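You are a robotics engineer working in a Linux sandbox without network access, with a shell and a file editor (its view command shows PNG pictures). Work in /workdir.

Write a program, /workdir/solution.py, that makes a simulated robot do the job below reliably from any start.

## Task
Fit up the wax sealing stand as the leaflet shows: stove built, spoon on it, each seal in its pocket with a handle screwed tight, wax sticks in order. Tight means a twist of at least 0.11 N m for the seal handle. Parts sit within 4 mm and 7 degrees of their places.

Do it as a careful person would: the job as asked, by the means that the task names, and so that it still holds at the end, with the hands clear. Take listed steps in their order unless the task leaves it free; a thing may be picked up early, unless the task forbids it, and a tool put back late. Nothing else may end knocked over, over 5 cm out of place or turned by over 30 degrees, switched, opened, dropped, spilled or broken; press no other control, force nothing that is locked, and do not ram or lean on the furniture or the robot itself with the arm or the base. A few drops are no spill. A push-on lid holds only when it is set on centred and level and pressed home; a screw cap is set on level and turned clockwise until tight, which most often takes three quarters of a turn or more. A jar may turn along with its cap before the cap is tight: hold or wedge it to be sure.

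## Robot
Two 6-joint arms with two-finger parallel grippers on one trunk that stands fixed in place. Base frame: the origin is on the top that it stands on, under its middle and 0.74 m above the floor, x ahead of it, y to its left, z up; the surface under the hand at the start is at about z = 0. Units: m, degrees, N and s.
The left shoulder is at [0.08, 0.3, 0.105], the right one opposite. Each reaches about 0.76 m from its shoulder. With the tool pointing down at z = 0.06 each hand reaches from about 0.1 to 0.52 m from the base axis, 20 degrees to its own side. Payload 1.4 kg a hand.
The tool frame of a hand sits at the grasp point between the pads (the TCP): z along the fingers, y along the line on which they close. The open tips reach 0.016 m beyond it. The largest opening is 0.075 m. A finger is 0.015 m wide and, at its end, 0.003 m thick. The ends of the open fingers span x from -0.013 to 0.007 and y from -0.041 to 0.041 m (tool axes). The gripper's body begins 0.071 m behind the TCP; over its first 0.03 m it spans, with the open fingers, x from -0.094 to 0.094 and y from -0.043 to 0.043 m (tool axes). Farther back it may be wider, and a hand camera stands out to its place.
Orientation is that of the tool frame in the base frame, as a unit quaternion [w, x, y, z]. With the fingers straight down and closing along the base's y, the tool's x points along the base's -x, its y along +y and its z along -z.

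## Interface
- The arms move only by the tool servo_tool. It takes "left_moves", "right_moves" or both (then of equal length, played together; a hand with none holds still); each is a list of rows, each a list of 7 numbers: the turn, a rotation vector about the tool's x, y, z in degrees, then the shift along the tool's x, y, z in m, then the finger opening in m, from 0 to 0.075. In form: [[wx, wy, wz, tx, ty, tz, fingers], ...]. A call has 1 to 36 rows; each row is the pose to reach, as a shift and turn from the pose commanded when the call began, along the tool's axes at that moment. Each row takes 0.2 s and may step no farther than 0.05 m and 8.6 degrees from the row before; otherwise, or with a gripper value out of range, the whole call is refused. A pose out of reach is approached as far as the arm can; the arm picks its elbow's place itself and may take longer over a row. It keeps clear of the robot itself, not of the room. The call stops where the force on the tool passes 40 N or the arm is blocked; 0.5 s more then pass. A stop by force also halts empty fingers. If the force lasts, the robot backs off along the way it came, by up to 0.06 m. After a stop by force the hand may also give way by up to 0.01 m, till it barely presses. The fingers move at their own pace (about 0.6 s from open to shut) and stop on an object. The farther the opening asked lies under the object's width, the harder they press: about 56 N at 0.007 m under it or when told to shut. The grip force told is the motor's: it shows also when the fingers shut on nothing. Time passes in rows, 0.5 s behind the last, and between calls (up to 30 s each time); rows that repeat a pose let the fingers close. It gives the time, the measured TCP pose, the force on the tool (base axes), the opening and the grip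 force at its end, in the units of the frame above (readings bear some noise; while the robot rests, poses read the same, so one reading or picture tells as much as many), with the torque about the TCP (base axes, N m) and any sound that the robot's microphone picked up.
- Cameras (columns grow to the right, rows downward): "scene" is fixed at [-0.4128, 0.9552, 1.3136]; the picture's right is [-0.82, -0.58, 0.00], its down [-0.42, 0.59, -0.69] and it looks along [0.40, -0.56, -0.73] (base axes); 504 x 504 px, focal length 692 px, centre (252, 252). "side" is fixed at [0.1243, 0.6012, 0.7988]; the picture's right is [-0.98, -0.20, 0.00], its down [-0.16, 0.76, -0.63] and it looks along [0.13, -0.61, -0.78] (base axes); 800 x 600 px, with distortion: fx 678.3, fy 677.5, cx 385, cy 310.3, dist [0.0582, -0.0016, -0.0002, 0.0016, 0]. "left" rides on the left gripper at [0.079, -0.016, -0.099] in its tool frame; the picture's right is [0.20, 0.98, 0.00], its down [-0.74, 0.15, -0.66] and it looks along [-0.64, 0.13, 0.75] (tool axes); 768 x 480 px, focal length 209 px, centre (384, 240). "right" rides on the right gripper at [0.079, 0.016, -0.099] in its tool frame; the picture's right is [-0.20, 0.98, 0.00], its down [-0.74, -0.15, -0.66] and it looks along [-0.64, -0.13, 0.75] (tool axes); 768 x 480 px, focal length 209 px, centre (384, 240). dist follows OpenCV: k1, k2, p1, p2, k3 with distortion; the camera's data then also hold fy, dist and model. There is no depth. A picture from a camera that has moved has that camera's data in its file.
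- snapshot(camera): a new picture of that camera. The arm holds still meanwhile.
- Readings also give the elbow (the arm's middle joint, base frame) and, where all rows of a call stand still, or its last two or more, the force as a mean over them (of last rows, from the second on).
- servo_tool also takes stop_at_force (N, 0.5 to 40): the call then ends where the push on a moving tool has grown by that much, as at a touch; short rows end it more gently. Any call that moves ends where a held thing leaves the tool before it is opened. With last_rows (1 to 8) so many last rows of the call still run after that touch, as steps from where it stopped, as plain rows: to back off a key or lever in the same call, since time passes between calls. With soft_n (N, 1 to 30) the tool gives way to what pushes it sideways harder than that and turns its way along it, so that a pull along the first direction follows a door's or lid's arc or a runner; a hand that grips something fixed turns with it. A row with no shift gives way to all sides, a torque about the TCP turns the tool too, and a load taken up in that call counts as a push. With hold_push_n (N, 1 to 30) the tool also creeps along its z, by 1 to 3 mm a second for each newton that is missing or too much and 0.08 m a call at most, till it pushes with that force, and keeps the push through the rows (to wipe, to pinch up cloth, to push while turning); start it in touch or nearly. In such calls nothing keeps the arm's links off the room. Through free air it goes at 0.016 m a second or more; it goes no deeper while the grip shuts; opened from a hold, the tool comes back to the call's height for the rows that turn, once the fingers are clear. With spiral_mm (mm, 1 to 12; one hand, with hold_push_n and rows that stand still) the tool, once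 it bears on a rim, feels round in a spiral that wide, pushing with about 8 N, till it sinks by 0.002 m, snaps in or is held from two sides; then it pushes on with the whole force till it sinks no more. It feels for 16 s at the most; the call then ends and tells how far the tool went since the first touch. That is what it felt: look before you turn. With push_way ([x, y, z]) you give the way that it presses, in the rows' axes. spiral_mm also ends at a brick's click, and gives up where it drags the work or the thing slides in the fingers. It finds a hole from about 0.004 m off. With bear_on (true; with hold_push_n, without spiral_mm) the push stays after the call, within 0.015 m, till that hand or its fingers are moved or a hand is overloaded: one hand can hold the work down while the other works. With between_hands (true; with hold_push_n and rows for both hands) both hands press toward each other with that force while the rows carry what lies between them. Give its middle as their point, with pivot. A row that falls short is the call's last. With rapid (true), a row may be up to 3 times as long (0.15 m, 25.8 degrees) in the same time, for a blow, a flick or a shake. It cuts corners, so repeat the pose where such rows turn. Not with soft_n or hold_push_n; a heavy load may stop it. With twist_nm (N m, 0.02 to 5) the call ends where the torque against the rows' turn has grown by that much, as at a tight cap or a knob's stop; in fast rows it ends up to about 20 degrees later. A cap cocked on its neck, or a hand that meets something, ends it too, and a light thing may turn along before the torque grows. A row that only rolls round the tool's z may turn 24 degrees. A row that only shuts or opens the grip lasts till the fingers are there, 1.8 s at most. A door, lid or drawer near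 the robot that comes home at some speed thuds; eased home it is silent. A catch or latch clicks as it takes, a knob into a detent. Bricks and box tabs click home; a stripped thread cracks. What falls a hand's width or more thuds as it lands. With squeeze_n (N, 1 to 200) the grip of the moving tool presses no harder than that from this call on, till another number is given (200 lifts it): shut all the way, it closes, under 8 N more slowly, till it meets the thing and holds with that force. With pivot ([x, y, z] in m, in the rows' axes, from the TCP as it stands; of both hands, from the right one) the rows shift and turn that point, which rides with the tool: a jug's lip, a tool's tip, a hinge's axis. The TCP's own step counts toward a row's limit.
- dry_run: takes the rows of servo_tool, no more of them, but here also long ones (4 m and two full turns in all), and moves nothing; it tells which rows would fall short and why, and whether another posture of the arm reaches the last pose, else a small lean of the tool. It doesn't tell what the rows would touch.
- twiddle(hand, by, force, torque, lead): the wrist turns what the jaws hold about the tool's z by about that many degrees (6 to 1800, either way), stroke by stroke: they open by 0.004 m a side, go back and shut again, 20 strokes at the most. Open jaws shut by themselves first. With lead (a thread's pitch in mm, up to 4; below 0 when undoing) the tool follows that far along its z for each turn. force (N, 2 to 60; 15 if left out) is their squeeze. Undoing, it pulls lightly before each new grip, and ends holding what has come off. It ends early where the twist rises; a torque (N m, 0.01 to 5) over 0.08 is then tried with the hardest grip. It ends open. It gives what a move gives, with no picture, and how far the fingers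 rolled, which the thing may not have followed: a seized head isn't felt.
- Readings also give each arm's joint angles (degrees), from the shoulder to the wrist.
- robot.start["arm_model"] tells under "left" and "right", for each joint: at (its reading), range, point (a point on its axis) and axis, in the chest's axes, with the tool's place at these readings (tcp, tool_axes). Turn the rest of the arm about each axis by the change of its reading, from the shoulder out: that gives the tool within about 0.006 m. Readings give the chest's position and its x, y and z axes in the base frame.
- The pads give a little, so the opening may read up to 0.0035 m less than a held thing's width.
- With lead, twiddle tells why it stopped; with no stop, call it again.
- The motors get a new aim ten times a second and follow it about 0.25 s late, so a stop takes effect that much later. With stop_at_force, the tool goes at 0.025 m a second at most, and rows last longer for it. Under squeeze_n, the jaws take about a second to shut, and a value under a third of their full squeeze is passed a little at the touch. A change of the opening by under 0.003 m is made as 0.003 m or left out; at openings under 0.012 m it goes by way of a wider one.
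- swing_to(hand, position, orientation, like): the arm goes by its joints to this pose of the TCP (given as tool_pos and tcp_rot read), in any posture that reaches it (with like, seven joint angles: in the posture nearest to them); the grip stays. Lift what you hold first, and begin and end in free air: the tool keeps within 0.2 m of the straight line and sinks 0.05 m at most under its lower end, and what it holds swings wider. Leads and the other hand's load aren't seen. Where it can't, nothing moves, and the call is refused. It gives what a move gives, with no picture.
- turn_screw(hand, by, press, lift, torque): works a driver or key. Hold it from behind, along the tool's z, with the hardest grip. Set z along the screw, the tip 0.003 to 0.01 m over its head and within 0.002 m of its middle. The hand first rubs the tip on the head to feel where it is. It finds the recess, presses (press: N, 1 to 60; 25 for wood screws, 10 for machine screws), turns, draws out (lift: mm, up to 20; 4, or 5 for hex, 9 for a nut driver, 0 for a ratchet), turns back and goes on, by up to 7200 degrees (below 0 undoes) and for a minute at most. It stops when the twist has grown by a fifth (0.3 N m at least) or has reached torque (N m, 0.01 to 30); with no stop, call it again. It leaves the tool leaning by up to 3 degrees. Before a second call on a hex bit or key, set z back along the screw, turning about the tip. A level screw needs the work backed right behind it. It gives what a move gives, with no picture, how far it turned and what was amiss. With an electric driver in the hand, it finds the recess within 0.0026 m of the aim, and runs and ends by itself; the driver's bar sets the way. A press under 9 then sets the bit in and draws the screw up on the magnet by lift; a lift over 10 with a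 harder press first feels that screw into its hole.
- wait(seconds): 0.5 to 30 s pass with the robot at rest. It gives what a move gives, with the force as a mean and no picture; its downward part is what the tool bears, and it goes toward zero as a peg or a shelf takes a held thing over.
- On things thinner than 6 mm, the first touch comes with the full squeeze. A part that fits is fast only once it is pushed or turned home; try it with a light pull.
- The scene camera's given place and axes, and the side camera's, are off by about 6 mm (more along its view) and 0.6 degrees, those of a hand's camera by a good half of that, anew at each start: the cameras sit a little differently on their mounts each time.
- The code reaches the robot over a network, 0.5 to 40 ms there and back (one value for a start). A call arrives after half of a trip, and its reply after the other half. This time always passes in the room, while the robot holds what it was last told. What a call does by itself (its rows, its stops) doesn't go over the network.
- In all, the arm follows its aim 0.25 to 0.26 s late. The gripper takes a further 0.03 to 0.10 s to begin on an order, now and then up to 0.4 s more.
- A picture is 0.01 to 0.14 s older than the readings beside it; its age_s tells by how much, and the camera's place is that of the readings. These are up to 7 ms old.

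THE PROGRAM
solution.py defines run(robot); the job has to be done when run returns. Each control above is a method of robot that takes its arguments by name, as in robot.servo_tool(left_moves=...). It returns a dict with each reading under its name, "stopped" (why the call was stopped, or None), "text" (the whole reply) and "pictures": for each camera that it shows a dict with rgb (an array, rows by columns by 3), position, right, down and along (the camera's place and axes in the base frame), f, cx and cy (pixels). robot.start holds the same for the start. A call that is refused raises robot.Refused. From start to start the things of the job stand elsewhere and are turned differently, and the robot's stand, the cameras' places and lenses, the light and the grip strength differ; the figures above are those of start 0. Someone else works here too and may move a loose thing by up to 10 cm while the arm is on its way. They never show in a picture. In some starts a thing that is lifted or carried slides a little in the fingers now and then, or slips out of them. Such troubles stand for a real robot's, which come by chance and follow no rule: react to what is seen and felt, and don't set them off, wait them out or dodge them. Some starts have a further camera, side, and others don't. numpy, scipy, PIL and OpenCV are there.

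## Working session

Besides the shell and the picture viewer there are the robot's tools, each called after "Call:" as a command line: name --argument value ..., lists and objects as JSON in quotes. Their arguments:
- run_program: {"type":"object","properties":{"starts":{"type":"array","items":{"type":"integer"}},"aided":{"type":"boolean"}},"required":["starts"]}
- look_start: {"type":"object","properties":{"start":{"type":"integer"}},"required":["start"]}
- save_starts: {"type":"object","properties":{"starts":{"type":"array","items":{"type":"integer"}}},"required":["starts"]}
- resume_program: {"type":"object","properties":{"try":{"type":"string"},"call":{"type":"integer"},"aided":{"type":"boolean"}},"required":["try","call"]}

Start 0 reads:
time_s: 0.0
left_tool_pos: [0.3968, 0.2939, 0.1214]
left_tcp_rot: [0.004, -0.003, 1.0, -0.007]
left_force: [0.5, 0.1, -0.2]
left_moment: [0.0, 0.01, 0.02]
left_opening: 0.0749
left_gripper_force: 0.0
left_joint angles: [0.5, 23.9, 0.0, 76.3, 79.2, 89.2, 0.8]
left_elbow: [0.187, 0.299, 0.3459]
right_tool_pos: [0.398, -0.2952, 0.125]
right_tcp_rot: [-0.005, 0.003, 1.0, 0.005]
right_force: [-0.6, 0.3, 0.6]
right_moment: [0.01, 0.01, 0.01]
right_opening: 0.0749
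right_gripper_force: 0.1
right_joint angles: [0.5, 25.4, 0.0, 73.5, 81.6, 89.4, 0.8]
right_elbow: [0.193, -0.299, 0.3441]
chest position: [0.0, -0.0003, 0.1049]
chest axes: [[1.0, 0.0, 0.0], [0.0, 1.0, 0.0], [0.0, 0.0, 1.0]]
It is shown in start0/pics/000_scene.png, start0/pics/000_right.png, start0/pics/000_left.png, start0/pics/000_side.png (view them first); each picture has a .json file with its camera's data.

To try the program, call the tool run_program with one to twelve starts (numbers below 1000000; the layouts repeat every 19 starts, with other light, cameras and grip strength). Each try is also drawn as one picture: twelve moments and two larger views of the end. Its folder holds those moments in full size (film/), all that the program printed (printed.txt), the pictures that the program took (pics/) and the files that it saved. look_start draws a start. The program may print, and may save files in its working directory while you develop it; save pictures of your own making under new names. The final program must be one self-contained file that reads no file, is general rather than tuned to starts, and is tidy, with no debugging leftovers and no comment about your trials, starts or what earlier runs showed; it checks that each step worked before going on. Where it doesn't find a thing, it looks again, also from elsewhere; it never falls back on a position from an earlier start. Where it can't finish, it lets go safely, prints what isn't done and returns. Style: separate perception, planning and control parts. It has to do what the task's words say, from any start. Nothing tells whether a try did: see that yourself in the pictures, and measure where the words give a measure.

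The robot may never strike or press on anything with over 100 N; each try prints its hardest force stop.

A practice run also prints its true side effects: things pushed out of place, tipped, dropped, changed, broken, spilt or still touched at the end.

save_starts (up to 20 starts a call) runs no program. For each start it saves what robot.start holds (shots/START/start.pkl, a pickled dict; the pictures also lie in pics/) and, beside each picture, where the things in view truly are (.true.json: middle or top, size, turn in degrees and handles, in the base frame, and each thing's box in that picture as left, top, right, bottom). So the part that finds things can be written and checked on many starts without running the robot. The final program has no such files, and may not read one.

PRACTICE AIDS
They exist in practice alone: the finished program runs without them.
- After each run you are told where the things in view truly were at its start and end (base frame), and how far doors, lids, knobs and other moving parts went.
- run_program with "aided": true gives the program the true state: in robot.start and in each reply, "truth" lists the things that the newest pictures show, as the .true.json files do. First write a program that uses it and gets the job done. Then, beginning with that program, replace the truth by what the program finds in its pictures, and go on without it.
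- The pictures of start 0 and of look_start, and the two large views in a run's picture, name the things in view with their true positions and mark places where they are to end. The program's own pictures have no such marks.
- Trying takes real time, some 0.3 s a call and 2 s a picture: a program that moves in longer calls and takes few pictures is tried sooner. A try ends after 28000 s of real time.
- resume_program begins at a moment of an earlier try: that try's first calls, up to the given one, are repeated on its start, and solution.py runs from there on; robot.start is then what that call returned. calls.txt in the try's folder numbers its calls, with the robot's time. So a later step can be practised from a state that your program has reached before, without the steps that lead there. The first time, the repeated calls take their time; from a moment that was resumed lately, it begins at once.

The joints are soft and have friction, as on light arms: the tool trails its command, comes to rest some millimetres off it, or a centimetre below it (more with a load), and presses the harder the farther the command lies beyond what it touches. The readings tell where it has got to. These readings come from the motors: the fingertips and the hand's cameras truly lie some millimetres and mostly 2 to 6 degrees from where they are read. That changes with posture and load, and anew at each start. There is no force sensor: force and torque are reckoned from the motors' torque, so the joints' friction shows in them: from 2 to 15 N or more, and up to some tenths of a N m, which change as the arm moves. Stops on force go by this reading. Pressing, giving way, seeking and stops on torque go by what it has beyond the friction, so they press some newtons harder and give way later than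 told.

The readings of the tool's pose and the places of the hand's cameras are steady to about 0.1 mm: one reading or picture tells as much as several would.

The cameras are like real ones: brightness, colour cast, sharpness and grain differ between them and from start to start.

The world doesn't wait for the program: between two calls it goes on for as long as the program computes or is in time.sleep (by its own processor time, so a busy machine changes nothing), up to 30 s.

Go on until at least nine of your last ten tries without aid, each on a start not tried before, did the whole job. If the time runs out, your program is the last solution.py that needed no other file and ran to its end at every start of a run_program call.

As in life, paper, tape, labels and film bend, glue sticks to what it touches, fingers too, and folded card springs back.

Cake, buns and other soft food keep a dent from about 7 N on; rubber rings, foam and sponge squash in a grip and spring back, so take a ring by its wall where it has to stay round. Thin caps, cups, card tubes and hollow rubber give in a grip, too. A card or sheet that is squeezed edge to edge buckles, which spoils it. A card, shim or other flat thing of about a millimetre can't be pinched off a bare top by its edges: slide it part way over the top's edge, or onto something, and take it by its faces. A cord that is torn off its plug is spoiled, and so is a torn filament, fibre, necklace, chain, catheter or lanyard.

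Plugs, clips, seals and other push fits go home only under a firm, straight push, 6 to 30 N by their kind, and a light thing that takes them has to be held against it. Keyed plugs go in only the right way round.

```bash
cd /workdir; ls -laR . | head -60; nproc; free -g; python3 -V; python3 -c "import cv2, numpy, scipy; print(cv2.__version__, numpy.__version__, scipy.__version__)"; pip list 2>/dev/null | head -80
```

```text
.:
total 16
drwxr-xr-x  4 agent agent 4096 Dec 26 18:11 .
drwxr-xr-x 22 root  root  4096 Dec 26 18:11 ..
drwxr-xr-x  2 agent agent 4096 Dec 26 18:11 pics
drwxr-xr-x  3 agent agent 4096 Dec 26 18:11 start0

./pics:
total 8
drwxr-xr-x 2 agent agent 4096 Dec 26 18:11 .
drwxr-xr-x 4 agent agent 4096 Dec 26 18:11 ..

./start0:
total 12
drwxr-xr-x 3 agent agent 4096 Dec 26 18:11 .
drwxr-xr-x 4 agent agent 4096 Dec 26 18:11 ..
drwxr-xr-x 2 agent agent 4096 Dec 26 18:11 pics

./start0/pics:
total 1988
drwxr-xr-x 2 agent agent   4096 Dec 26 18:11 .
drwxr-xr-x 3 agent agent   4096 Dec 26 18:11 ..
-rw-r--r-- 1 agent agent    199 Jan  1  1970 000_left.json
-rw-r--r-- 1 agent agent 458836 Jan  1  1970 000_left.png
-rw-r--r-- 1 agent agent    200 Jan  1  1970 000_right.json
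-rw-r--r-- 1 agent agent 566907 Jan  1  1970 000_right.png
-rw-r--r-- 1 agent agent    199 Jan  1  1970 000_scene.json
-rw-r--r-- 1 agent agent 389317 Jan  1  1970 000_scene.png
-rw-r--r-- 1 agent agent    277 Jan  1  1970 000_side.json
-rw-r--r-- 1 agent agent 584809 Jan  1  1970 000_side.png
2
               total        used        free      shared  buff/cache   available
Mem:               3           0           3           0           0           3
Swap:              0           0           0
Python 3.13.15
4.12.0 2.3.5 1.16.1
```

View /workdir/start0/pics/000_scene.png

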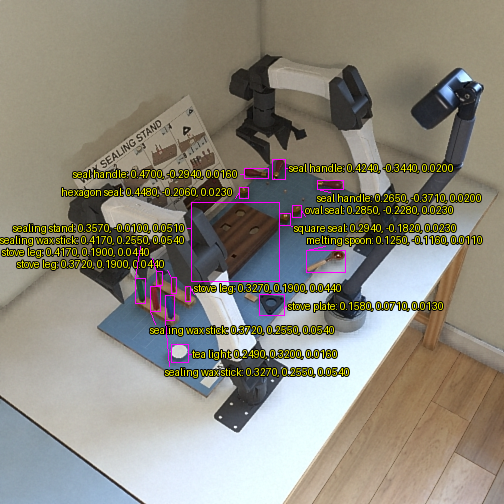

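View /workdir/start0/pics/000_side.png

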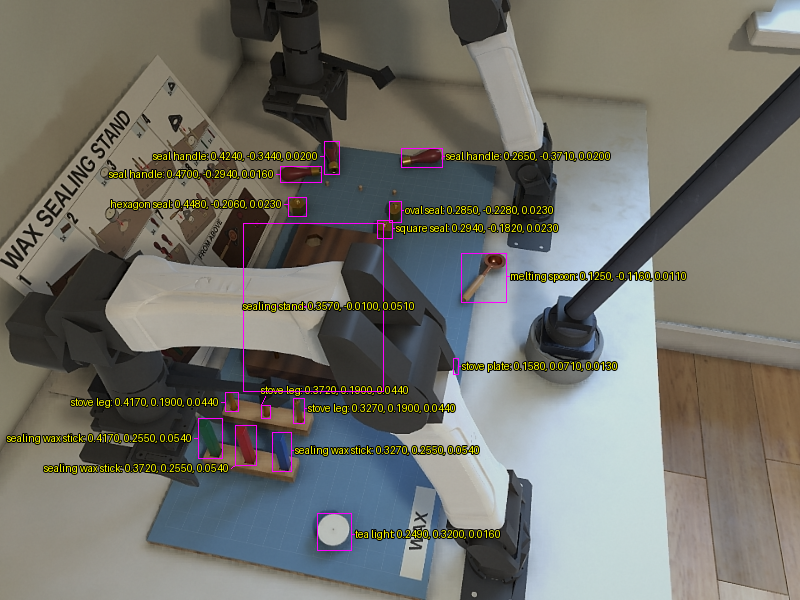

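View /workdir/start0/pics/000_left.png

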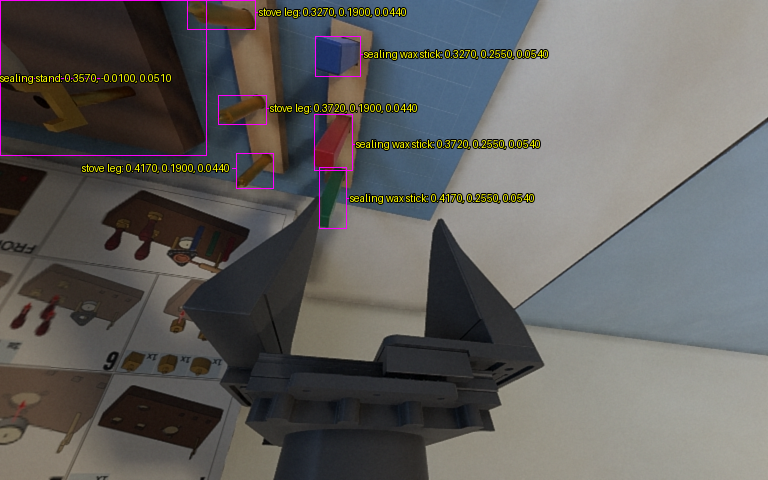

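View /workdir/start0/pics/000_right.png

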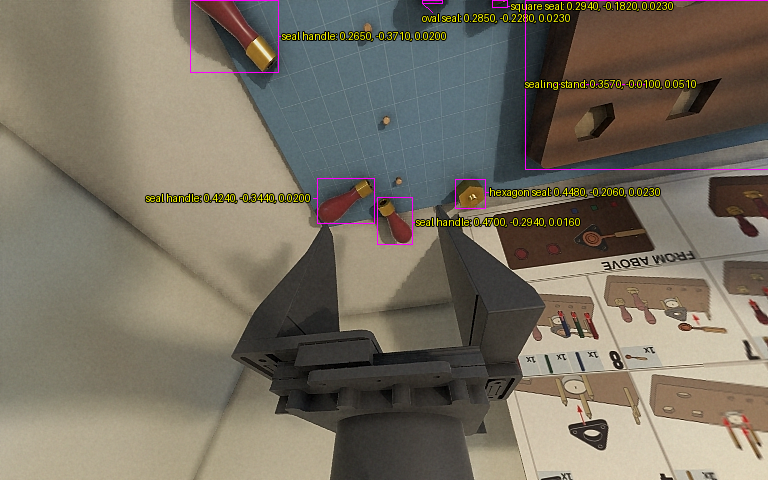

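Call:
save_starts --starts '[0,1,2,3,4,5,6,7,8,9,10,11,12,13,14,15,16,17,18]'

```text
shots/0: start.pkl, pics/000_scene.true.json, pics/000_right.true.json, pics/000_left.true.json, pics/000_side.true.json
shots/1: start.pkl, pics/000_scene.true.json, pics/000_right.true.json, pics/000_left.true.json, pics/000_side.true.json
shots/2: start.pkl, pics/000_scene.true.json, pics/000_right.true.json, pics/000_left.true.json, pics/000_side.true.json
shots/3: start.pkl, pics/000_scene.true.json, pics/000_right.true.json, pics/000_left.true.json, pics/000_side.true.json
shots/4: start.pkl, pics/000_scene.true.json, pics/000_right.true.json, pics/000_left.true.json, pics/000_side.true.json
shots/5: start.pkl, pics/000_scene.true.json, pics/000_right.true.json, pics/000_left.true.json, pics/000_side.true.json
shots/6: start.pkl, pics/000_scene.true.json, pics/000_right.true.json, pics/000_left.true.json, pics/000_side.true.json
shots/7: start.pkl, pics/000_scene.true.json, pics/000_right.true.json, pics/000_left.true.json, pics/000_side.true.json
shots/8: start.pkl, pics/000_scene.true.json, pics/000_right.true.json, pics/000_left.true.json, pics/000_side.true.json
shots/9: start.pkl, pics/000_scene.true.json, pics/000_right.true.json, pics/000_left.true.json, pics/000_side.true.json
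shots/10: start.pkl, pics/000_scene.true.json, pics/000_right.true.json, pics/000_left.true.json, pics/000_side.true.json
shots/11: start.pkl, pics/000_scene.true.json, pics/000_right.true.json, pics/000_left.true.json, pics/000_side.true.json
shots/12: start.pkl, pics/000_scene.true.json, pics/000_right.true.json, pics/000_left.true.json, pics/000_side.true.json
shots/13: start.pkl, pics/000_scene.true.json, pics/000_right.true.json, pics/000_left.true.json, pics/000_side.true.json
shots/14: start.pkl, pics/000_scene.true.json, pics/000_right.true.json, pics/000_left.true.json, pics/000_side.true.json
shots/15: start.pkl, pics/000_scene.true.json, pics/000_right.true.json, pics/000_left.true.json, pics/000_side.true.json
shots/16: start.pkl, pics/000_scene.true.json, pics/000_right.true.json, pics/000_left.true.json, pics/000_side.true.json
shots/17: start.pkl, pics/000_scene.true.json, pics/000_right.true.json, pics/000_left.true.json, pics/000_side.true.json
shots/18: start.pkl, pics/000_scene.true.json, pics/000_right.true.json, pics/000_left.true.json, pics/000_side.true.json
```

```bash
cd /workdir; cat start0/pics/*.json; ls -R shots | head -40; cat shots/0/pics/*scene.true.json
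```

```text
{"position": [0.3167, 0.2789, 0.2206], "right": [-0.2076, 0.9781, -0.0154], "down": [0.7322, 0.1658, 0.6607], "along": [0.6488, 0.1258, -0.7505], "f": 208.7, "cx": 384.0, "cy": 240.0, "age_s": 0.047}{"position": [0.3214, -0.2789, 0.2241], "right": [0.2089, 0.9779, 0.0078], "down": [0.7445, -0.1642, 0.6472], "along": [0.6341, -0.1295, -0.7623], "f": 208.7, "cx": 384.0, "cy": 240.0, "age_s": 0.034}{"position": [-0.4128, 0.9552, 1.3136], "right": [-0.8158, -0.5784, 0.0], "down": [-0.4201, 0.5926, -0.6873], "along": [0.3975, -0.5607, -0.7264], "f": 692.4, "cx": 252.0, "cy": 252.0, "age_s": 0.02}{"position": [0.1243, 0.6012, 0.7988], "right": [-0.9792, -0.2028, 0.0], "down": [-0.158, 0.7631, -0.6267], "along": [0.1271, -0.6136, -0.7793], "f": 678.3, "cx": 385.0, "cy": 310.3, "fy": 677.5, "dist": [0.0582, -0.0016, -0.0002, 0.0016, 0], "model": "radial", "age_s": 0.036}shots:
0
1
10
11
12
13
14
15
16
17
18
2
3
4
5
6
7
8
9

shots/0:
pics
start.pkl

shots/0/pics:
000_left.json
000_left.png
000_left.true.json
000_right.json
000_right.png
000_right.true.json
000_scene.json
000_scene.png
000_scene.true.json
000_side.json
000_side.png
000_side.true.json

shots/1:
{"time_s": 0.0, "things": [{"name": "tea light", "centre": [0.249, 0.32, 0.016], "size": [0.038, 0.038, 0.014], "yaw": -78.0, "tilt": 0, "foot_top_z": [0.009, 0.024], "box": [171, 344, 188, 362]}, {"name": "stove leg", "centre": [0.327, 0.19, 0.044], "size": [0.008, 0.008, 0.069], "yaw": -90.0, "tilt": 0, "foot_top_z": [0.009, 0.078], "box": [185, 286, 190, 301]}, {"name": "stove leg", "centre": [0.372, 0.19, 0.044], "size": [0.008, 0.008, 0.069], "yaw": -90.0, "tilt": 0, "foot_top_z": [0.009, 0.078], "box": [171, 277, 176, 293]}, {"name": "stove leg", "centre": [0.417, 0.19, 0.044], "size": [0.008, 0.008, 0.069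], "yaw": -90.0, "tilt": 0, "foot_top_z": [0.009, 0.078], "box": [156, 271, 162, 285]}, {"name": "stove plate", "centre": [0.158, 0.071, 0.013], "size": [0.055, 0.061, 0.008], "yaw": -123.0, "tilt": 0, "foot_top_z": [0.009, 0.017], "box": [259, 294, 284, 315]}, {"name": "melting spoon", "centre": [0.125, -0.116, 0.011], "size": [0.119, 0.034, 0.018], "yaw": -111.0, "tilt": 2, "foot_top_z": [-0.001, 0.023], "box": [306, 250, 345, 272]}, {"name": "square seal", "centre": [0.294, -0.182, 0.023], "size": [0.022, 0.022, 0.027], "yaw": 8.0, "tilt": 0, "foot_top_z": [0.009, 0.036], "box": [279, 213, 290, 225]}, {"name": "hexagon seal", "centre": [0.448, -0.206, 0.023], "size": [0.029, 0.025, 0.027], "yaw": 130.0, "tilt": 0, "foot_top_z": [0.009, 0.036], "box": [239, 187, 248, 198]}, {"name": "oval seal", "centre": [0.285, -0.228, 0.023], "size": [0.033, 0.02, 0.027], "yaw": 86.0, "tilt": 0, "foot_top_z": [0.009, 0.036], "box": [292, 205, 301, 217]}, {"name": "sealing wax stick", "centre": [0.372, 0.255, 0.054], "size": [0.011, 0.011, 0.09], "yaw": -90.0, "tilt": 0, "foot_top_z": [0.009, 0.099], "box": [150, 286, 160, 311]}, {"name": "sealing wax stick", "centre": [0.417, 0.255, 0.054], "size": [0.011, 0.011, 0.09], "yaw": -90.0, "tilt": 0, "foot_top_z": [0.009, 0.099], "box": [135, 278, 145, 303]}, {"name": "sealing wax stick", "centre": [0.327, 0.255, 0.054], "size": [0.011, 0.011, 0.09], "yaw": -90.0, "tilt": 0, "foot_top_z": [0.009, 0.099], "box": [165, 295, 174, 320]}, {"name": "seal handle", "centre": [0.424, -0.344, 0.02], "size": [0.026, 0.026, 0.071], "yaw": 30.0, "tilt": 85, "foot_top_z": [0.0, 0.041], "box": [272, 159, 285, 179]}, {"name": "seal handle", "centre": [0.47, -0.294, 0.016], "size": [0.026, 0.026, 0.071], "yaw": -48.0, "tilt": 97, "foot_top_z": [-0.004, 0.035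], "box": [244, 168, 268, 178]}, {"name": "seal handle", "centre": [0.265, -0.371, 0.02], "size": [0.026, 0.026, 0.071], "yaw": -54.0, "tilt": 84, "foot_top_z": [0.0, 0.041], "box": [317, 180, 343, 189]}, {"name": "sealing stand", "centre": [0.357, -0.01, 0.051], "size": [0.28, 0.136, 0.084], "yaw": -90.0, "tilt": 0, "foot_top_z": [0.009, 0.093], "box": [191, 202, 279, 281]}]}
```

```bash
cd /workdir; mkdir -p tmp; cat > tools_mont.py <<'E'
import sys, cv2, numpy as np, glob
def mont(files, out, cols, scale=1.0, labels=None):
    ims=[]
    for i,f in enumerate(files):
        im=cv2.imread(f) if isinstance(f,str) else f
        im=cv2.resize(im,None,fx=scale,fy=scale,interpolation=cv2.INTER_CUBIC if scale>1 else cv2.INTER_AREA)
        if labels: cv2.putText(im,str(labels[i]),(5,20),0,0.6,(0,255,255),2)
        ims.append(im)
    h=max(i.shape[0] for i in ims); w=max(i.shape[1] for i in ims)
    rows=(len(ims)+cols-1)//cols
    M=np.zeros((rows*h,cols*w,3),np.uint8)
    for k,i in enumerate(ims):
        M[(k//cols)*h:(k//cols)*h+i.shape[0],(k%cols)*w:(k%cols)*w+i.shape[1]]=i
    cv2.imwrite(out,M)
E
python3 -c "
from tools_mont import *
mont([f'shots/{i}/pics/000_scene.png' for i in range(0,9)],'tmp/m1.png',3,1.0,list(range(9)))
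mont([f'shots/{i}/pics/000_scene.png' for i in range(9,19)],'tmp/m2.png',4,1.0,list(range(9,19)))
import pickle
s=pickle.load(open('shots/0/start.pkl','rb'))
for k,v in s.items():
    if k!='pictures': print(k,':',v)
print({k:list(v.keys()) for k,v in s['pictures'].items()})
"
python3 - <<'E'
import json,glob
for i in range(19):
    T={}
    for f in glob.glob(f'/workdir/shots/{i}/pics/*.true.json'):
        for t in json.load(open(f))['things']:
            T[(t['name'],tuple(t['centre']))]=t
    print('---',i, json.load(open(f'/workdir/shots/{i}/pics/000_scene.json'))['position'], json.load(open(f'/workdir/shots/{i}/pics/000_side.json'))['position'])
    if i<6:
      for k in sorted(T): t=T[k]; print('  ',t['name'],t['centre'],t['size'],t['yaw'],t['tilt'],t['foot_top_z'])
E
```

```text
stopped : None
text : time_s: 0.0
left_tool_pos: [0.3968, 0.2939, 0.1214]
left_tcp_rot: [0.004, -0.003, 1.0, -0.007]
left_force: [0.5, 0.1, -0.2]
left_moment: [0.0, 0.01, 0.02]
left_opening: 0.0749
left_gripper_force: 0.0
left_joint angles: [0.5, 23.9, 0.0, 76.3, 79.2, 89.2, 0.8]
left_elbow: [0.187, 0.299, 0.3459]
right_tool_pos: [0.398, -0.2952, 0.125]
right_tcp_rot: [-0.005, 0.003, 1.0, 0.005]
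right_force: [-0.6, 0.3, 0.6]
right_moment: [0.01, 0.01, 0.01]
right_opening: 0.0749
right_gripper_force: 0.1
right_joint angles: [0.5, 25.4, 0.0, 73.5, 81.6, 89.4, 0.8]
right_elbow: [0.193, -0.299, 0.3441]
chest position: [0.0, -0.0003, 0.1049]
chest axes: [[1.0, 0.0, 0.0], [0.0, 1.0, 0.0], [0.0, 0.0, 1.0]]
time_s : 0.0
left_tool_pos : [0.3968, 0.2939, 0.1214]
left_tcp_rot : [0.004, -0.003, 1.0, -0.007]
left_force : [0.5, 0.1, -0.2]
left_moment : [0.0, 0.01, 0.02]
left_opening : 0.0749
left_gripper_force : 0.0
left_joint angles : [0.5, 23.9, 0.0, 76.3, 79.2, 89.2, 0.8]
left_elbow : [0.187, 0.299, 0.3459]
right_tool_pos : [0.398, -0.2952, 0.125]
right_tcp_rot : [-0.005, 0.003, 1.0, 0.005]
right_force : [-0.6, 0.3, 0.6]
right_moment : [0.01, 0.01, 0.01]
right_opening : 0.0749
right_gripper_force : 0.1
right_joint angles : [0.5, 25.4, 0.0, 73.5, 81.6, 89.4, 0.8]
right_elbow : [0.193, -0.299, 0.3441]
chest position : [0.0, -0.0003, 0.1049]
chest axes : [[1.0, 0.0, 0.0], [0.0, 1.0, 0.0], [0.0, 0.0, 1.0]]
arm_model : {'left': {'at': [0.54, 23.89, 0.0, 76.35, 79.25, 89.22, 0.84], 'range': [[-148.0, 173.0], [-88.0, 118.0], [0.0, 0.0], [2.0, 175.0], [-88.0, 88.0], [2.0, 178.0], [-118.0, 118.0]], 'point': [[0.06, 0.3, -0.0409], [0.08, 0.2998, 0.0], [0.08, 0.2998, 0.0], [0.1869, 0.2988, 0.2414], [0.4387, 0.2964, 0.2569], [0.4788, 0.296, 0.1833], [0.4396, 0.2959, 0.1476]], 'axis': [[0.0, 0.0, -1.0], [0.0094, 1.0, 0.0], [0.0, 0.0, 0.0], [0.0094, 1.0, 0.0], [0.0094, 1.0, 0.0], [0.9999, -0.0094, 0.009], [-0.0089, 0.0137, 0.9999]], 'slides': [False, False, False, False, False, False, False], 'tcp': [0.3968, 0.2939, 0.0163], 'tool_axes': [[-0.9999, -0.0053, -0.0088], [-0.0052, 0.9999, -0.0137], [0.0089, -0.0137, -0.9999]]}, 'right': {'at': [0.46, 25.4, 0.0, 73.55, 81.63, 89.39, 0.77], 'range':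 [[-148.0, 173.0], [-88.0, 118.0], [0.0, 0.0], [2.0, 175.0], [-88.0, 88.0], [2.0, 178.0], [-118.0, 118.0]], 'point': [[0.06, -0.3, -0.0409], [0.08, -0.2998, 0.0], [0.08, -0.2998, 0.0], [0.1932, -0.2989, 0.2385], [0.4446, -0.2969, 0.2597], [0.4833, -0.2966, 0.1853], [0.4435, -0.2965, 0.1504]], 'axis': [[0.0, 0.0, 1.0], [-0.0081, 1.0, 0.0], [0.0, 0.0, 0.0], [-0.0081, 1.0, 0.0], [-0.0081, 1.0, 0.0], [-0.9999, -0.0081, 0.0101], [-0.0102, 0.0105, -0.9999]], 'slides': [False, False, False, False, False, False, False], 'tcp': [0.3981, -0.2949, 0.0199], 'tool_axes': [[-0.9999, 0.0054, 0.0102], [0.0055, 0.9999, 0.0105], [-0.0102, 0.0105, -0.9999]]}}
{'scene': ['position', 'right', 'down', 'along', 'f', 'cx', 'cy', 'age_s', 'rgb'], 'right': ['position', 'right', 'down', 'along', 'f', 'cx', 'cy', 'age_s', 'rgb'], 'left': ['position', 'right', 'down', 'along', 'f', 'cx', 'cy', 'age_s', 'rgb'], 'side': ['position', 'right', 'down', 'along', 'f', 'cx', 'cy', 'fy', 'dist', 'model', 'age_s', 'rgb']}
--- 0 [-0.4128, 0.9552, 1.3136] [0.1243, 0.6012, 0.7988]
   hexagon seal [0.448, -0.206, 0.023] [0.029, 0.025, 0.027] 130.0 0 [0.009, 0.036]
   melting spoon [0.125, -0.116, 0.011] [0.119, 0.034, 0.018] -111.0 2 [-0.001, 0.023]
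   oval seal [0.285, -0.228, 0.023] [0.033, 0.02, 0.027] 86.0 0 [0.009, 0.036]
   seal handle [0.265, -0.371, 0.02] [0.026, 0.026, 0.071] -54.0 84 [0.0, 0.041]
   seal handle [0.424, -0.344, 0.02] [0.026, 0.026, 0.071] 30.0 85 [0.0, 0.041]
   seal handle [0.47, -0.294, 0.016] [0.026, 0.026, 0.071] -48.0 97 [-0.004, 0.035]
   sealing stand [0.357, -0.01, 0.051] [0.28, 0.136, 0.084] -90.0 0 [0.009, 0.093]
   sealing wax stick [0.327, 0.255, 0.054] [0.011, 0.011, 0.09] -90.0 0 [0.009, 0.099]
   sealing wax stick [0.372, 0.255, 0.054] [0.011, 0.011, 0.09] -90.0 0 [0.009, 0.099]
   sealing wax stick [0.417, 0.255, 0.054] [0.011, 0.011, 0.09] -90.0 0 [0.009, 0.099]
   square seal [0.294, -0.182, 0.023] [0.022, 0.022, 0.027] 8.0 0 [0.009, 0.036]
   stove leg [0.327, 0.19, 0.044] [0.008, 0.008, 0.069] -90.0 0 [0.009, 0.078]
   stove leg [0.372, 0.19, 0.044] [0.008, 0.008, 0.069] -90.0 0 [0.009, 0.078]
   stove leg [0.417, 0.19, 0.044] [0.008, 0.008, 0.069] -90.0 0 [0.009, 0.078]
   stove plate [0.158, 0.071, 0.013] [0.055, 0.061, 0.008] -123.0 0 [0.009, 0.017]
   tea light [0.249, 0.32, 0.016] [0.038, 0.038, 0.014] -78.0 0 [0.009, 0.024]
--- 1 [-0.2436, 0.5131, 0.6426] [-0.1647, -0.4177, 0.798]
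   hexagon seal [0.357, -0.14, 0.023] [0.029, 0.025, 0.027] -150.0 0 [0.009, 0.036]
   melting spoon [0.286, 0.18, 0.016] [0.119, 0.034, 0.018] 105.0 4 [0.003, 0.029]
   oval seal [0.309, -0.152, 0.023] [0.033, 0.02, 0.027] 70.0 0 [0.009, 0.036]
   seal handle [0.324, -0.204, 0.021] [0.026, 0.026, 0.071] -70.0 85 [0.005, 0.037]
   seal handle [0.366, -0.186, 0.021] [0.026, 0.026, 0.071] 148.0 85 [0.005, 0.037]
   seal handle [0.398, -0.285, 0.021] [0.026, 0.026, 0.071] -71.0 85 [0.005, 0.037]
   sealing stand [0.407, 0.04, 0.051] [0.28, 0.136, 0.084] -90.0 0 [0.009, 0.093]
   sealing wax stick [0.377, 0.305, 0.054] [0.011, 0.011, 0.09] -90.0 0 [0.009, 0.099]
   sealing wax stick [0.422, 0.305, 0.054] [0.011, 0.011, 0.09] -90.0 0 [0.009, 0.099]
   sealing wax stick [0.467, 0.305, 0.054] [0.011, 0.011, 0.09] -90.0 0 [0.009, 0.099]
   square seal [0.492, -0.175, 0.023] [0.022, 0.022, 0.027] -112.0 0 [0.009, 0.036]
   stove leg [0.377, 0.24, 0.044] [0.008, 0.008, 0.069] -90.0 0 [0.009, 0.078]
   stove leg [0.422, 0.24, 0.044] [0.008, 0.008, 0.069] -90.0 0 [0.009, 0.078]
   stove leg [0.467, 0.24, 0.044] [0.008, 0.008, 0.069] -90.0 0 [0.009, 0.078]
   stove plate [0.169, 0.055, 0.011] [0.055, 0.061, 0.008] -57.0 10 [-0.001, 0.022]
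   tea light [0.244, 0.298, 0.016] [0.038, 0.038, 0.014] 16.0 0 [0.009, 0.024]
--- 2 [-0.4022, 0.697, 0.8622] [0.0571, -0.1129, 0.9922]
   hexagon seal [0.293, -0.081, 0.023] [0.029, 0.025, 0.027] 64.0 0 [0.009, 0.036]
   melting spoon [0.199, 0.233, 0.015] [0.119, 0.034, 0.018] 65.0 5 [0.001, 0.029]
   oval seal [0.351, -0.143, 0.023] [0.033, 0.02, 0.027] -19.0 0 [0.009, 0.036]
   seal handle [0.323, -0.289, 0.02] [0.026, 0.026, 0.071] -52.0 84 [0.0, 0.041]
   seal handle [0.368, -0.2, 0.02] [0.026, 0.026, 0.071] 5.0 85 [-0.001, 0.042]
   seal handle [0.396, -0.266, 0.02] [0.026, 0.026, 0.071] 25.0 84 [0.0, 0.041]
   sealing stand [0.407, 0.04, 0.051] [0.28, 0.136, 0.084] -90.0 0 [0.009, 0.093]
   sealing wax stick [0.377, 0.305, 0.054] [0.011, 0.011, 0.09] -90.0 0 [0.009, 0.099]
   sealing wax stick [0.422, 0.305, 0.054] [0.011, 0.011, 0.09] -90.0 0 [0.009, 0.099]
   sealing wax stick [0.467, 0.305, 0.054] [0.011, 0.011, 0.09] -90.0 0 [0.009, 0.099]
   square seal [0.475, -0.136, 0.023] [0.022, 0.022, 0.027] 170.0 0 [0.009, 0.036]
   stove leg [0.377, 0.24, 0.044] [0.008, 0.008, 0.069] -90.0 0 [0.009, 0.078]
   stove leg [0.422, 0.24, 0.044] [0.008, 0.008, 0.069] -90.0 0 [0.009, 0.078]
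   stove leg [0.467, 0.24, 0.044] [0.008, 0.008, 0.069] -90.0 0 [0.009, 0.078]
   stove plate [0.271, -0.162, 0.013] [0.055, 0.061, 0.008] -65.0 0 [0.009, 0.017]
   tea light [0.281, 0.291, 0.016] [0.038, 0.038, 0.014] -112.0 0 [0.009, 0.024]
--- 3 [-0.1584, 1.033, 1.3254] [-0.0885, 0.2858, 1.3278]
   hexagon seal [0.311, -0.078, 0.023] [0.029, 0.025, 0.027] -174.0 0 [0.009, 0.036]
   melting spoon [0.26, -0.118, 0.016] [0.119, 0.034, 0.018] 91.0 4 [0.003, 0.029]
   oval seal [0.3, -0.208, 0.023] [0.033, 0.02, 0.027] -24.0 0 [0.009, 0.036]
   seal handle [0.341, -0.411, 0.02] [0.026, 0.026, 0.071] -68.0 85 [0.004, 0.037]
   seal handle [0.407, -0.395, 0.021] [0.026, 0.026, 0.071] 33.0 85 [0.005, 0.037]
   seal handle [0.422, -0.315, 0.021] [0.026, 0.026, 0.071] 167.0 85 [0.005, 0.037]
   sealing stand [0.407, -0.06, 0.051] [0.28, 0.136, 0.084] -90.0 0 [0.009, 0.093]
   sealing wax stick [0.377, 0.205, 0.054] [0.011, 0.011, 0.09] -90.0 0 [0.009, 0.099]
   sealing wax stick [0.422, 0.205, 0.054] [0.011, 0.011, 0.09] -90.0 0 [0.009, 0.099]
   sealing wax stick [0.467, 0.205, 0.054] [0.011, 0.011, 0.09] -90.0 0 [0.009, 0.099]
   square seal [0.501, -0.282, 0.023] [0.022, 0.022, 0.027] 92.0 0 [0.009, 0.036]
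   stove leg [0.377, 0.14, 0.044] [0.008, 0.008, 0.069] -90.0 0 [0.009, 0.078]
   stove leg [0.422, 0.14, 0.044] [0.008, 0.008, 0.069] -90.0 0 [0.009, 0.078]
   stove leg [0.467, 0.14, 0.044] [0.008, 0.008, 0.069] -90.0 0 [0.009, 0.078]
   stove plate [0.192, -0.142, 0.013] [0.055, 0.061, 0.008] 26.0 0 [0.009, 0.017]
   tea light [0.183, 0.124, 0.016] [0.038, 0.038, 0.014] -130.0 0 [0.009, 0.024]
--- 4 [-0.0756, -0.408, 0.9317] [-0.2183, 0.8653, 0.9982]
   hexagon seal [0.487, -0.134, 0.023] [0.029, 0.025, 0.027] -16.0 0 [0.009, 0.036]
   melting spoon [0.261, 0.18, 0.016] [0.119, 0.034, 0.018] 12.0 4 [0.003, 0.029]
   oval seal [0.299, 0.001, 0.023] [0.033, 0.02, 0.027] 90.0 0 [0.009, 0.036]
   seal handle [0.316, -0.239, 0.021] [0.026, 0.026, 0.071] -94.0 85 [0.005, 0.037]
   seal handle [0.419, -0.329, 0.02] [0.026, 0.026, 0.071] 88.0 86 [0.005, 0.036]
   seal handle [0.48, -0.311, 0.021] [0.026, 0.026, 0.071] 112.0 85 [0.005, 0.037]
   sealing stand [0.407, 0.04, 0.051] [0.28, 0.136, 0.084] -90.0 0 [0.009, 0.093]
   sealing wax stick [0.377, 0.305, 0.054] [0.011, 0.011, 0.09] -90.0 0 [0.009, 0.099]
   sealing wax stick [0.422, 0.305, 0.054] [0.011, 0.011, 0.09] -90.0 0 [0.009, 0.099]
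   sealing wax stick [0.467, 0.305, 0.054] [0.011, 0.011, 0.09] -90.0 0 [0.009, 0.099]
   square seal [0.3, -0.136, 0.023] [0.022, 0.022, 0.027] 153.0 0 [0.009, 0.036]
   stove leg [0.377, 0.24, 0.044] [0.008, 0.008, 0.069] -90.0 0 [0.009, 0.078]
   stove leg [0.422, 0.24, 0.044] [0.008, 0.008, 0.069] -90.0 0 [0.009, 0.078]
   stove leg [0.467, 0.24, 0.044] [0.008, 0.008, 0.069] -90.0 0 [0.009, 0.078]
   stove plate [0.231, 0.074, 0.013] [0.055, 0.061, 0.008] -179.0 0 [0.009, 0.017]
   tea light [0.232, 0.371, 0.016] [0.038, 0.038, 0.014] -154.0 0 [0.009, 0.024]
--- 5 [-0.3819, 1.0583, 1.2172] [0.1818, 0.6375, 0.7563]
   hexagon seal [0.494, -0.279, 0.023] [0.029, 0.025, 0.027] 153.0 0 [0.009, 0.036]
   melting spoon [0.226, 0.116, 0.015] [0.119, 0.034, 0.018] 1.0 4 [0.002, 0.029]
   oval seal [0.297, -0.13, 0.023] [0.033, 0.02, 0.027] 157.0 0 [0.009, 0.036]
   seal handle [0.339, -0.421, 0.02] [0.026, 0.026, 0.071] 72.0 84 [0.0, 0.041]
   seal handle [0.536, -0.306, 0.015] [0.026, 0.026, 0.071] -137.0 94 [-0.005, 0.035]
   seal handle [0.558, -0.355, 0.011] [0.026, 0.026, 0.071] -145.0 85 [-0.009, 0.032]
   sealing stand [0.407, -0.06, 0.051] [0.28, 0.136, 0.084] -90.0 0 [0.009, 0.093]
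   sealing wax stick [0.377, 0.205, 0.054] [0.011, 0.011, 0.09] -90.0 0 [0.009, 0.099]
   sealing wax stick [0.422, 0.205, 0.054] [0.011, 0.011, 0.09] -90.0 0 [0.009, 0.099]
   sealing wax stick [0.467, 0.205, 0.054] [0.011, 0.011, 0.09] -90.0 0 [0.009, 0.099]
   square seal [0.414, -0.245, 0.023] [0.022, 0.022, 0.027] 16.0 0 [0.009, 0.036]
   stove leg [0.377, 0.14, 0.044] [0.008, 0.008, 0.069] -90.0 0 [0.009, 0.078]
   stove leg [0.422, 0.14, 0.044] [0.008, 0.008, 0.069] -90.0 0 [0.009, 0.078]
   stove leg [0.467, 0.14, 0.044] [0.008, 0.008, 0.069] -90.0 0 [0.009, 0.078]
   stove plate [0.19, -0.011, 0.013] [0.055, 0.061, 0.008] 125.0 0 [0.009, 0.017]
   tea light [0.21, 0.222, 0.016] [0.038, 0.038, 0.014] 115.0 0 [0.009, 0.024]
--- 6 [-0.5972, 1.0964, 0.9706] [0.06, -0.1161, 1.0539]
--- 7 [0.0573, 0.5572, 0.7946] [-0.057, -0.033, 0.9918]
--- 8 [-0.0621, 0.6705, 0.6924] [-0.0876, -0.0236, 1.0192]
--- 9 [-0.0512, 0.8509, 1.0051] [-0.0781, 0.0267, 1.0263]
--- 10 [-0.1948, 0.9351, 1.4315] [-0.0733, -0.4659, 0.8652]
--- 11 [-0.6984, 0.8838, 1.0795] [-0.0572, 0.1403, 1.3555]
--- 12 [-0.1722, 0.3041, 0.8696] [-0.233, -0.5783, 0.7559]
--- 13 [0.0031, 0.1491, 1.086] [0.3789, -0.2835, 1.4584]
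--- 14 [0.0817, 0.0451, 1.0868] [0.5737, 0.4626, 0.8437]
--- 15 [-0.0588, 0.106, 1.0434] [-0.5582, 0.9972, 1.1923]
--- 16 [0.0556, 0.5836, 0.752] [-0.5968, 1.001, 1.0887]
--- 17 [-0.1873, 0.8102, 1.0392] [-0.3596, -0.6169, 1.1862]
--- 18 [-0.2693, 0.8557, 0.8712] [-0.0286, -0.0159, 1.0261]
```

View /workdir/tmp/m1.png

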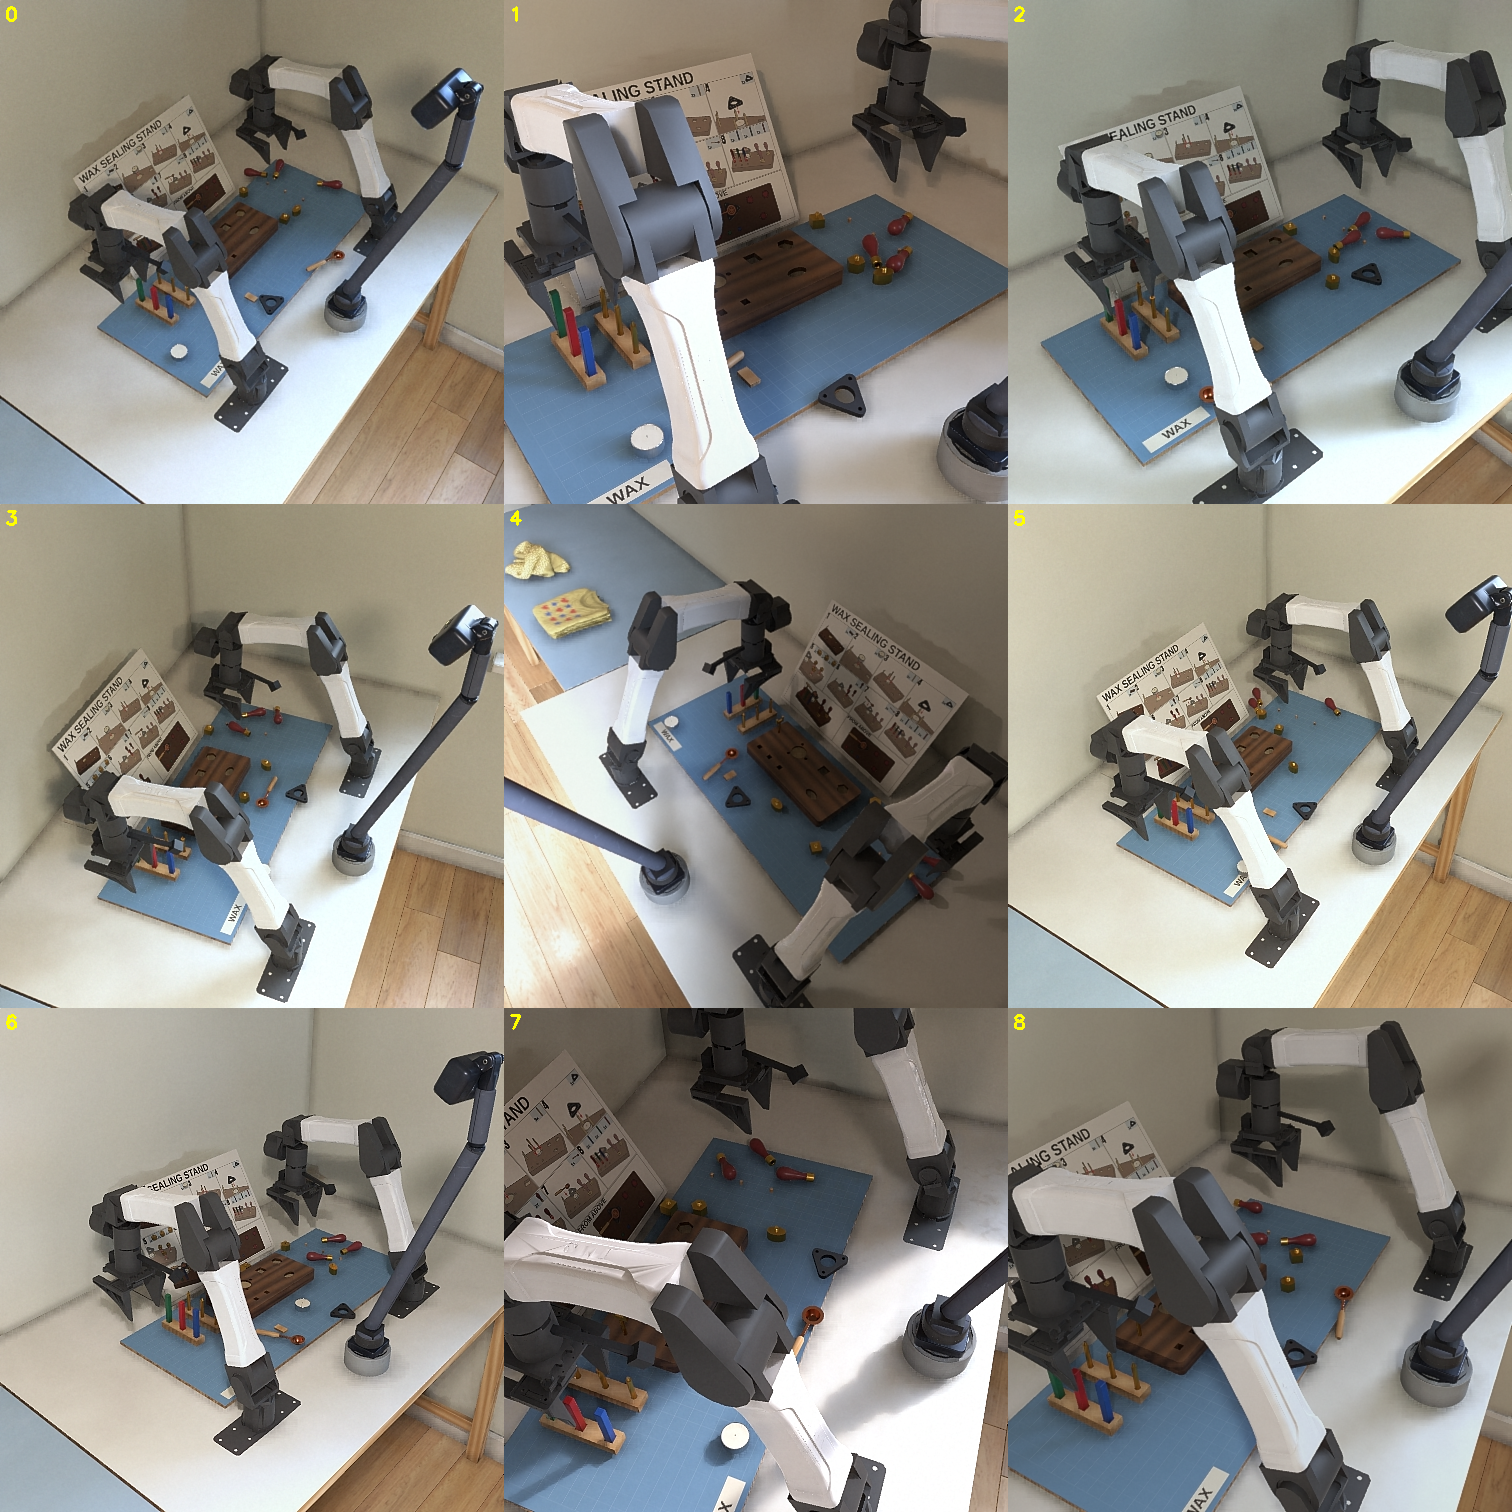

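```bash
cd /workdir; python3 -c "
from tools_mont import *
mont([f'shots/{i}/pics/000_side.png' for i in [1,2,3,6,7,8]],'tmp/m3.png',2,1.0,[1,2,3,6,7,8])
"
python3 - <<'E'
import json,glob
for i in range(6,19):
    T={}
    for f in glob.glob(f'/workdir/shots/{i}/pics/*.true.json'):
        for t in json.load(open(f))['things']:
            T[(t['name'],tuple(t['centre']))]=t
    print('---',i)
    for k in sorted(T):
        t=T[k]
        if 'stick' in t['name'] or 'leg' in t['name']: continue
        print('  ',t['name'],t['centre'],t['yaw'],t['tilt'],end=';')
    print()
E
```

```text
--- 6
   hexagon seal [0.449, -0.274, 0.023] 78.0 0;   melting spoon [0.191, 0.07, 0.016] -162.0 4;   oval seal [0.274, -0.26, 0.023] -33.0 0;   seal handle [0.3, -0.387, 0.021] 75.0 85;   seal handle [0.339, -0.285, 0.021] -139.0 85;   seal handle [0.368, -0.4, 0.021] 46.0 85;   sealing stand [0.357, -0.06, 0.051] -90.0 0;   square seal [0.453, -0.109, 0.023] -4.0 0;   stove plate [0.145, -0.109, 0.013] 63.0 0;   tea light [0.23, -0.067, 0.016] -52.0 0;
--- 7
   hexagon seal [0.449, -0.135, 0.023] -54.0 0;   melting spoon [0.192, 0.06, 0.016] -95.0 4;   oval seal [0.299, -0.124, 0.023] 8.0 0;   seal handle [0.317, -0.276, 0.021] -166.0 85;   seal handle [0.399, -0.319, 0.021] 145.0 85;   seal handle [0.447, -0.253, 0.021] -48.0 85;   sealing stand [0.407, 0.04, 0.051] -90.0 0;   square seal [0.502, -0.119, 0.023] 173.0 0;   stove plate [0.205, -0.102, 0.013] -29.0 0;   tea light [0.224, 0.243, 0.016] 91.0 0;
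--- 8
   hexagon seal [0.294, -0.09, 0.023] 122.0 0;   melting spoon [0.181, -0.072, 0.012] -72.0 10;   oval seal [0.487, -0.151, 0.023] -149.0 0;   seal handle [0.335, -0.223, 0.021] 27.0 85;   seal handle [0.424, -0.186, 0.021] 9.0 85;   seal handle [0.49, -0.293, 0.02] -8.0 84;   sealing stand [0.407, 0.04, 0.051] -90.0 0;   square seal [0.318, -0.175, 0.023] -141.0 0;   stove plate [0.199, 0.059, 0.013] -166.0 0;   tea light [0.217, 0.158, 0.016] 147.0 0;
--- 9
   hexagon seal [0.441, -0.221, 0.023] 80.0 0;   melting spoon [0.185, -0.062, 0.016] -2.0 4;   oval seal [0.275, -0.216, 0.023] 56.0 0;   seal handle [0.322, -0.247, 0.02] -82.0 84;   seal handle [0.341, -0.328, 0.02] -29.0 84;   seal handle [0.41, -0.317, 0.02] -55.0 84;   sealing stand [0.357, -0.01, 0.051] -90.0 0;   square seal [0.378, -0.191, 0.023] -91.0 0;   stove plate [0.118, 0.109, 0.009] -122.0 16;   tea light [0.147, 0.243, 0.016] -114.0 0;
--- 10
   hexagon seal [0.463, -0.18, 0.023] -165.0 0;   melting spoon [0.186, 0.163, 0.013] 42.0 39;   oval seal [0.303, -0.151, 0.023] 73.0 0;   seal handle [0.354, -0.336, 0.02] -57.0 84;   seal handle [0.461, -0.31, 0.02] 28.0 85;   seal handle [0.515, -0.334, 0.018] -40.0 101;   sealing stand [0.407, -0.01, 0.051] -90.0 0;   square seal [0.325, -0.227, 0.023] -40.0 0;   stove plate [0.169, -0.06, 0.01] 143.0 14;   tea light [0.3, 0.31, 0.016] 28.0 0;
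--- 11
   hexagon seal [0.455, -0.199, 0.023] 61.0 0;   melting spoon [0.17, 0.091, 0.011] 135.0 3;   oval seal [0.315, -0.221, 0.023] 165.0 0;   seal handle [0.37, -0.363, 0.02] 10.0 84;   seal handle [0.466, -0.373, 0.02] 34.0 85;   seal handle [0.509, -0.325, 0.018] -74.0 77;   sealing stand [0.407, -0.01, 0.051] -90.0 0;   square seal [0.407, -0.21, 0.023] -90.0 0;   stove plate [0.257, -0.31, 0.013] 133.0 0;   tea light [0.289, 0.201, 0.016] -69.0 0;
--- 12
   hexagon seal [0.417, -0.31, 0.023] -90.0 0;   melting spoon [0.17, 0.17, 0.016] 65.0 4;   oval seal [0.274, -0.298, 0.023] -155.0 0;   seal handle [0.344, -0.37, 0.021] -152.0 85;   seal handle [0.346, -0.451, 0.021] 7.0 85;   seal handle [0.47, -0.359, 0.015] -136.0 95;   sealing stand [0.357, -0.11, 0.051] -90.0 0;   square seal [0.325, -0.277, 0.023] -177.0 0;   stove plate [0.123, 0.011, 0.011] -161.0 15;   tea light [0.23, 0.063, 0.016] 25.0 0;
--- 13
   hexagon seal [0.453, -0.215, 0.023] -77.0 0;   melting spoon [0.209, -0.028, 0.016] 167.0 4;   oval seal [0.297, -0.26, 0.023] 0.0 0;   seal handle [0.344, -0.379, 0.02] 10.0 85;   seal handle [0.391, -0.367, 0.02] -37.0 84;   seal handle [0.463, -0.418, 0.018] -1.0 77;   square seal [0.453, -0.151, 0.023] -14.0 0;   stove plate [0.235, -0.193, 0.013] -126.0 0;   tea light [0.161, 0.051, 0.016] 42.0 0;   wax sealing stand leaflet [0.578, -0.111, 0.133] -90.0 0;
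--- 14
   hexagon seal [0.298, -0.219, 0.023] -88.0 0;   melting spoon [0.173, -0.123, 0.007] -94.0 20;   oval seal [0.481, -0.283, 0.023] 63.0 0;   seal handle [0.312, -0.421, 0.02] -79.0 85;   seal handle [0.315, -0.363, 0.02] -158.0 85;   seal handle [0.467, -0.391, 0.02] -63.0 84;   sealing stand [0.407, -0.06, 0.051] -90.0 0;   square seal [0.325, -0.267, 0.023] -104.0 0;   stove plate [0.245, -0.291, 0.013] -123.0 0;   tea light [0.176, 0.056, 0.014] 31.0 25;
--- 15
   hexagon seal [0.467, -0.26, 0.023] -90.0 0;   melting spoon [0.24, 0.002, 0.016] 161.0 4;   oval seal [0.294, -0.259, 0.023] -22.0 0;   seal handle [0.394, -0.31, 0.02] -113.0 84;   seal handle [0.483, -0.397, 0.02] -43.0 84;   seal handle [0.502, -0.325, 0.018] 15.0 77;   sealing stand [0.407, -0.06, 0.051] -90.0 0;   square seal [0.312, -0.141, 0.023] -101.0 0;   stove plate [0.261, -0.386, 0.013] -177.0 0;   tea light [0.207, 0.138, 0.016] -79.0 0;
--- 16
   hexagon seal [0.441, -0.231, 0.023] 70.0 0;   melting spoon [0.213, 0.028, 0.016] 44.0 4;   oval seal [0.249, -0.138, 0.023] 46.0 0;   seal handle [0.31, -0.364, 0.02] -99.0 84;   seal handle [0.342, -0.242, 0.02] -73.0 84;   seal handle [0.385, -0.328, 0.02] -156.0 84;   sealing stand [0.357, -0.01, 0.051] -90.0 0;   square seal [0.353, -0.192, 0.023] 14.0 0;   stove plate [0.247, -0.251, 0.013] -41.0 0;   tea light [0.246, 0.29, 0.016] -81.0 0;
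--- 17
   hexagon seal [0.453, -0.215, 0.023] -90.0 0;   melting spoon [0.233, 0.147, 0.016] 113.0 4;   oval seal [0.244, -0.147, 0.023] 129.0 0;   seal handle [0.256, -0.285, 0.02] -128.0 84;   seal handle [0.346, -0.259, 0.02] 52.0 84;   seal handle [0.428, -0.379, 0.02] -74.0 85;   sealing stand [0.357, -0.01, 0.051] -90.0 0;   square seal [0.295, -0.185, 0.023] -61.0 0;   stove plate [0.206, 0.029, 0.013] -35.0 0;   tea light [0.146, 0.167, 0.016] -29.0 0;
--- 18
   hexagon seal [0.448, -0.163, 0.023] -76.0 0;   melting spoon [0.191, 0.244, 0.012] -167.0 23;   oval seal [0.322, -0.139, 0.023] -81.0 0;   seal handle [0.333, -0.291, 0.02] 29.0 84;   seal handle [0.402, -0.265, 0.02] -6.0 85;   seal handle [0.405, -0.332, 0.018] -92.0 77;   sealing stand [0.407, 0.04, 0.051] -90.0 0;   square seal [0.308, -0.094, 0.023] 3.0 0;   stove plate [0.282, 0.004, 0.013] -77.0 0;   tea light [0.184, 0.077, 0.016] 176.0 0;
```

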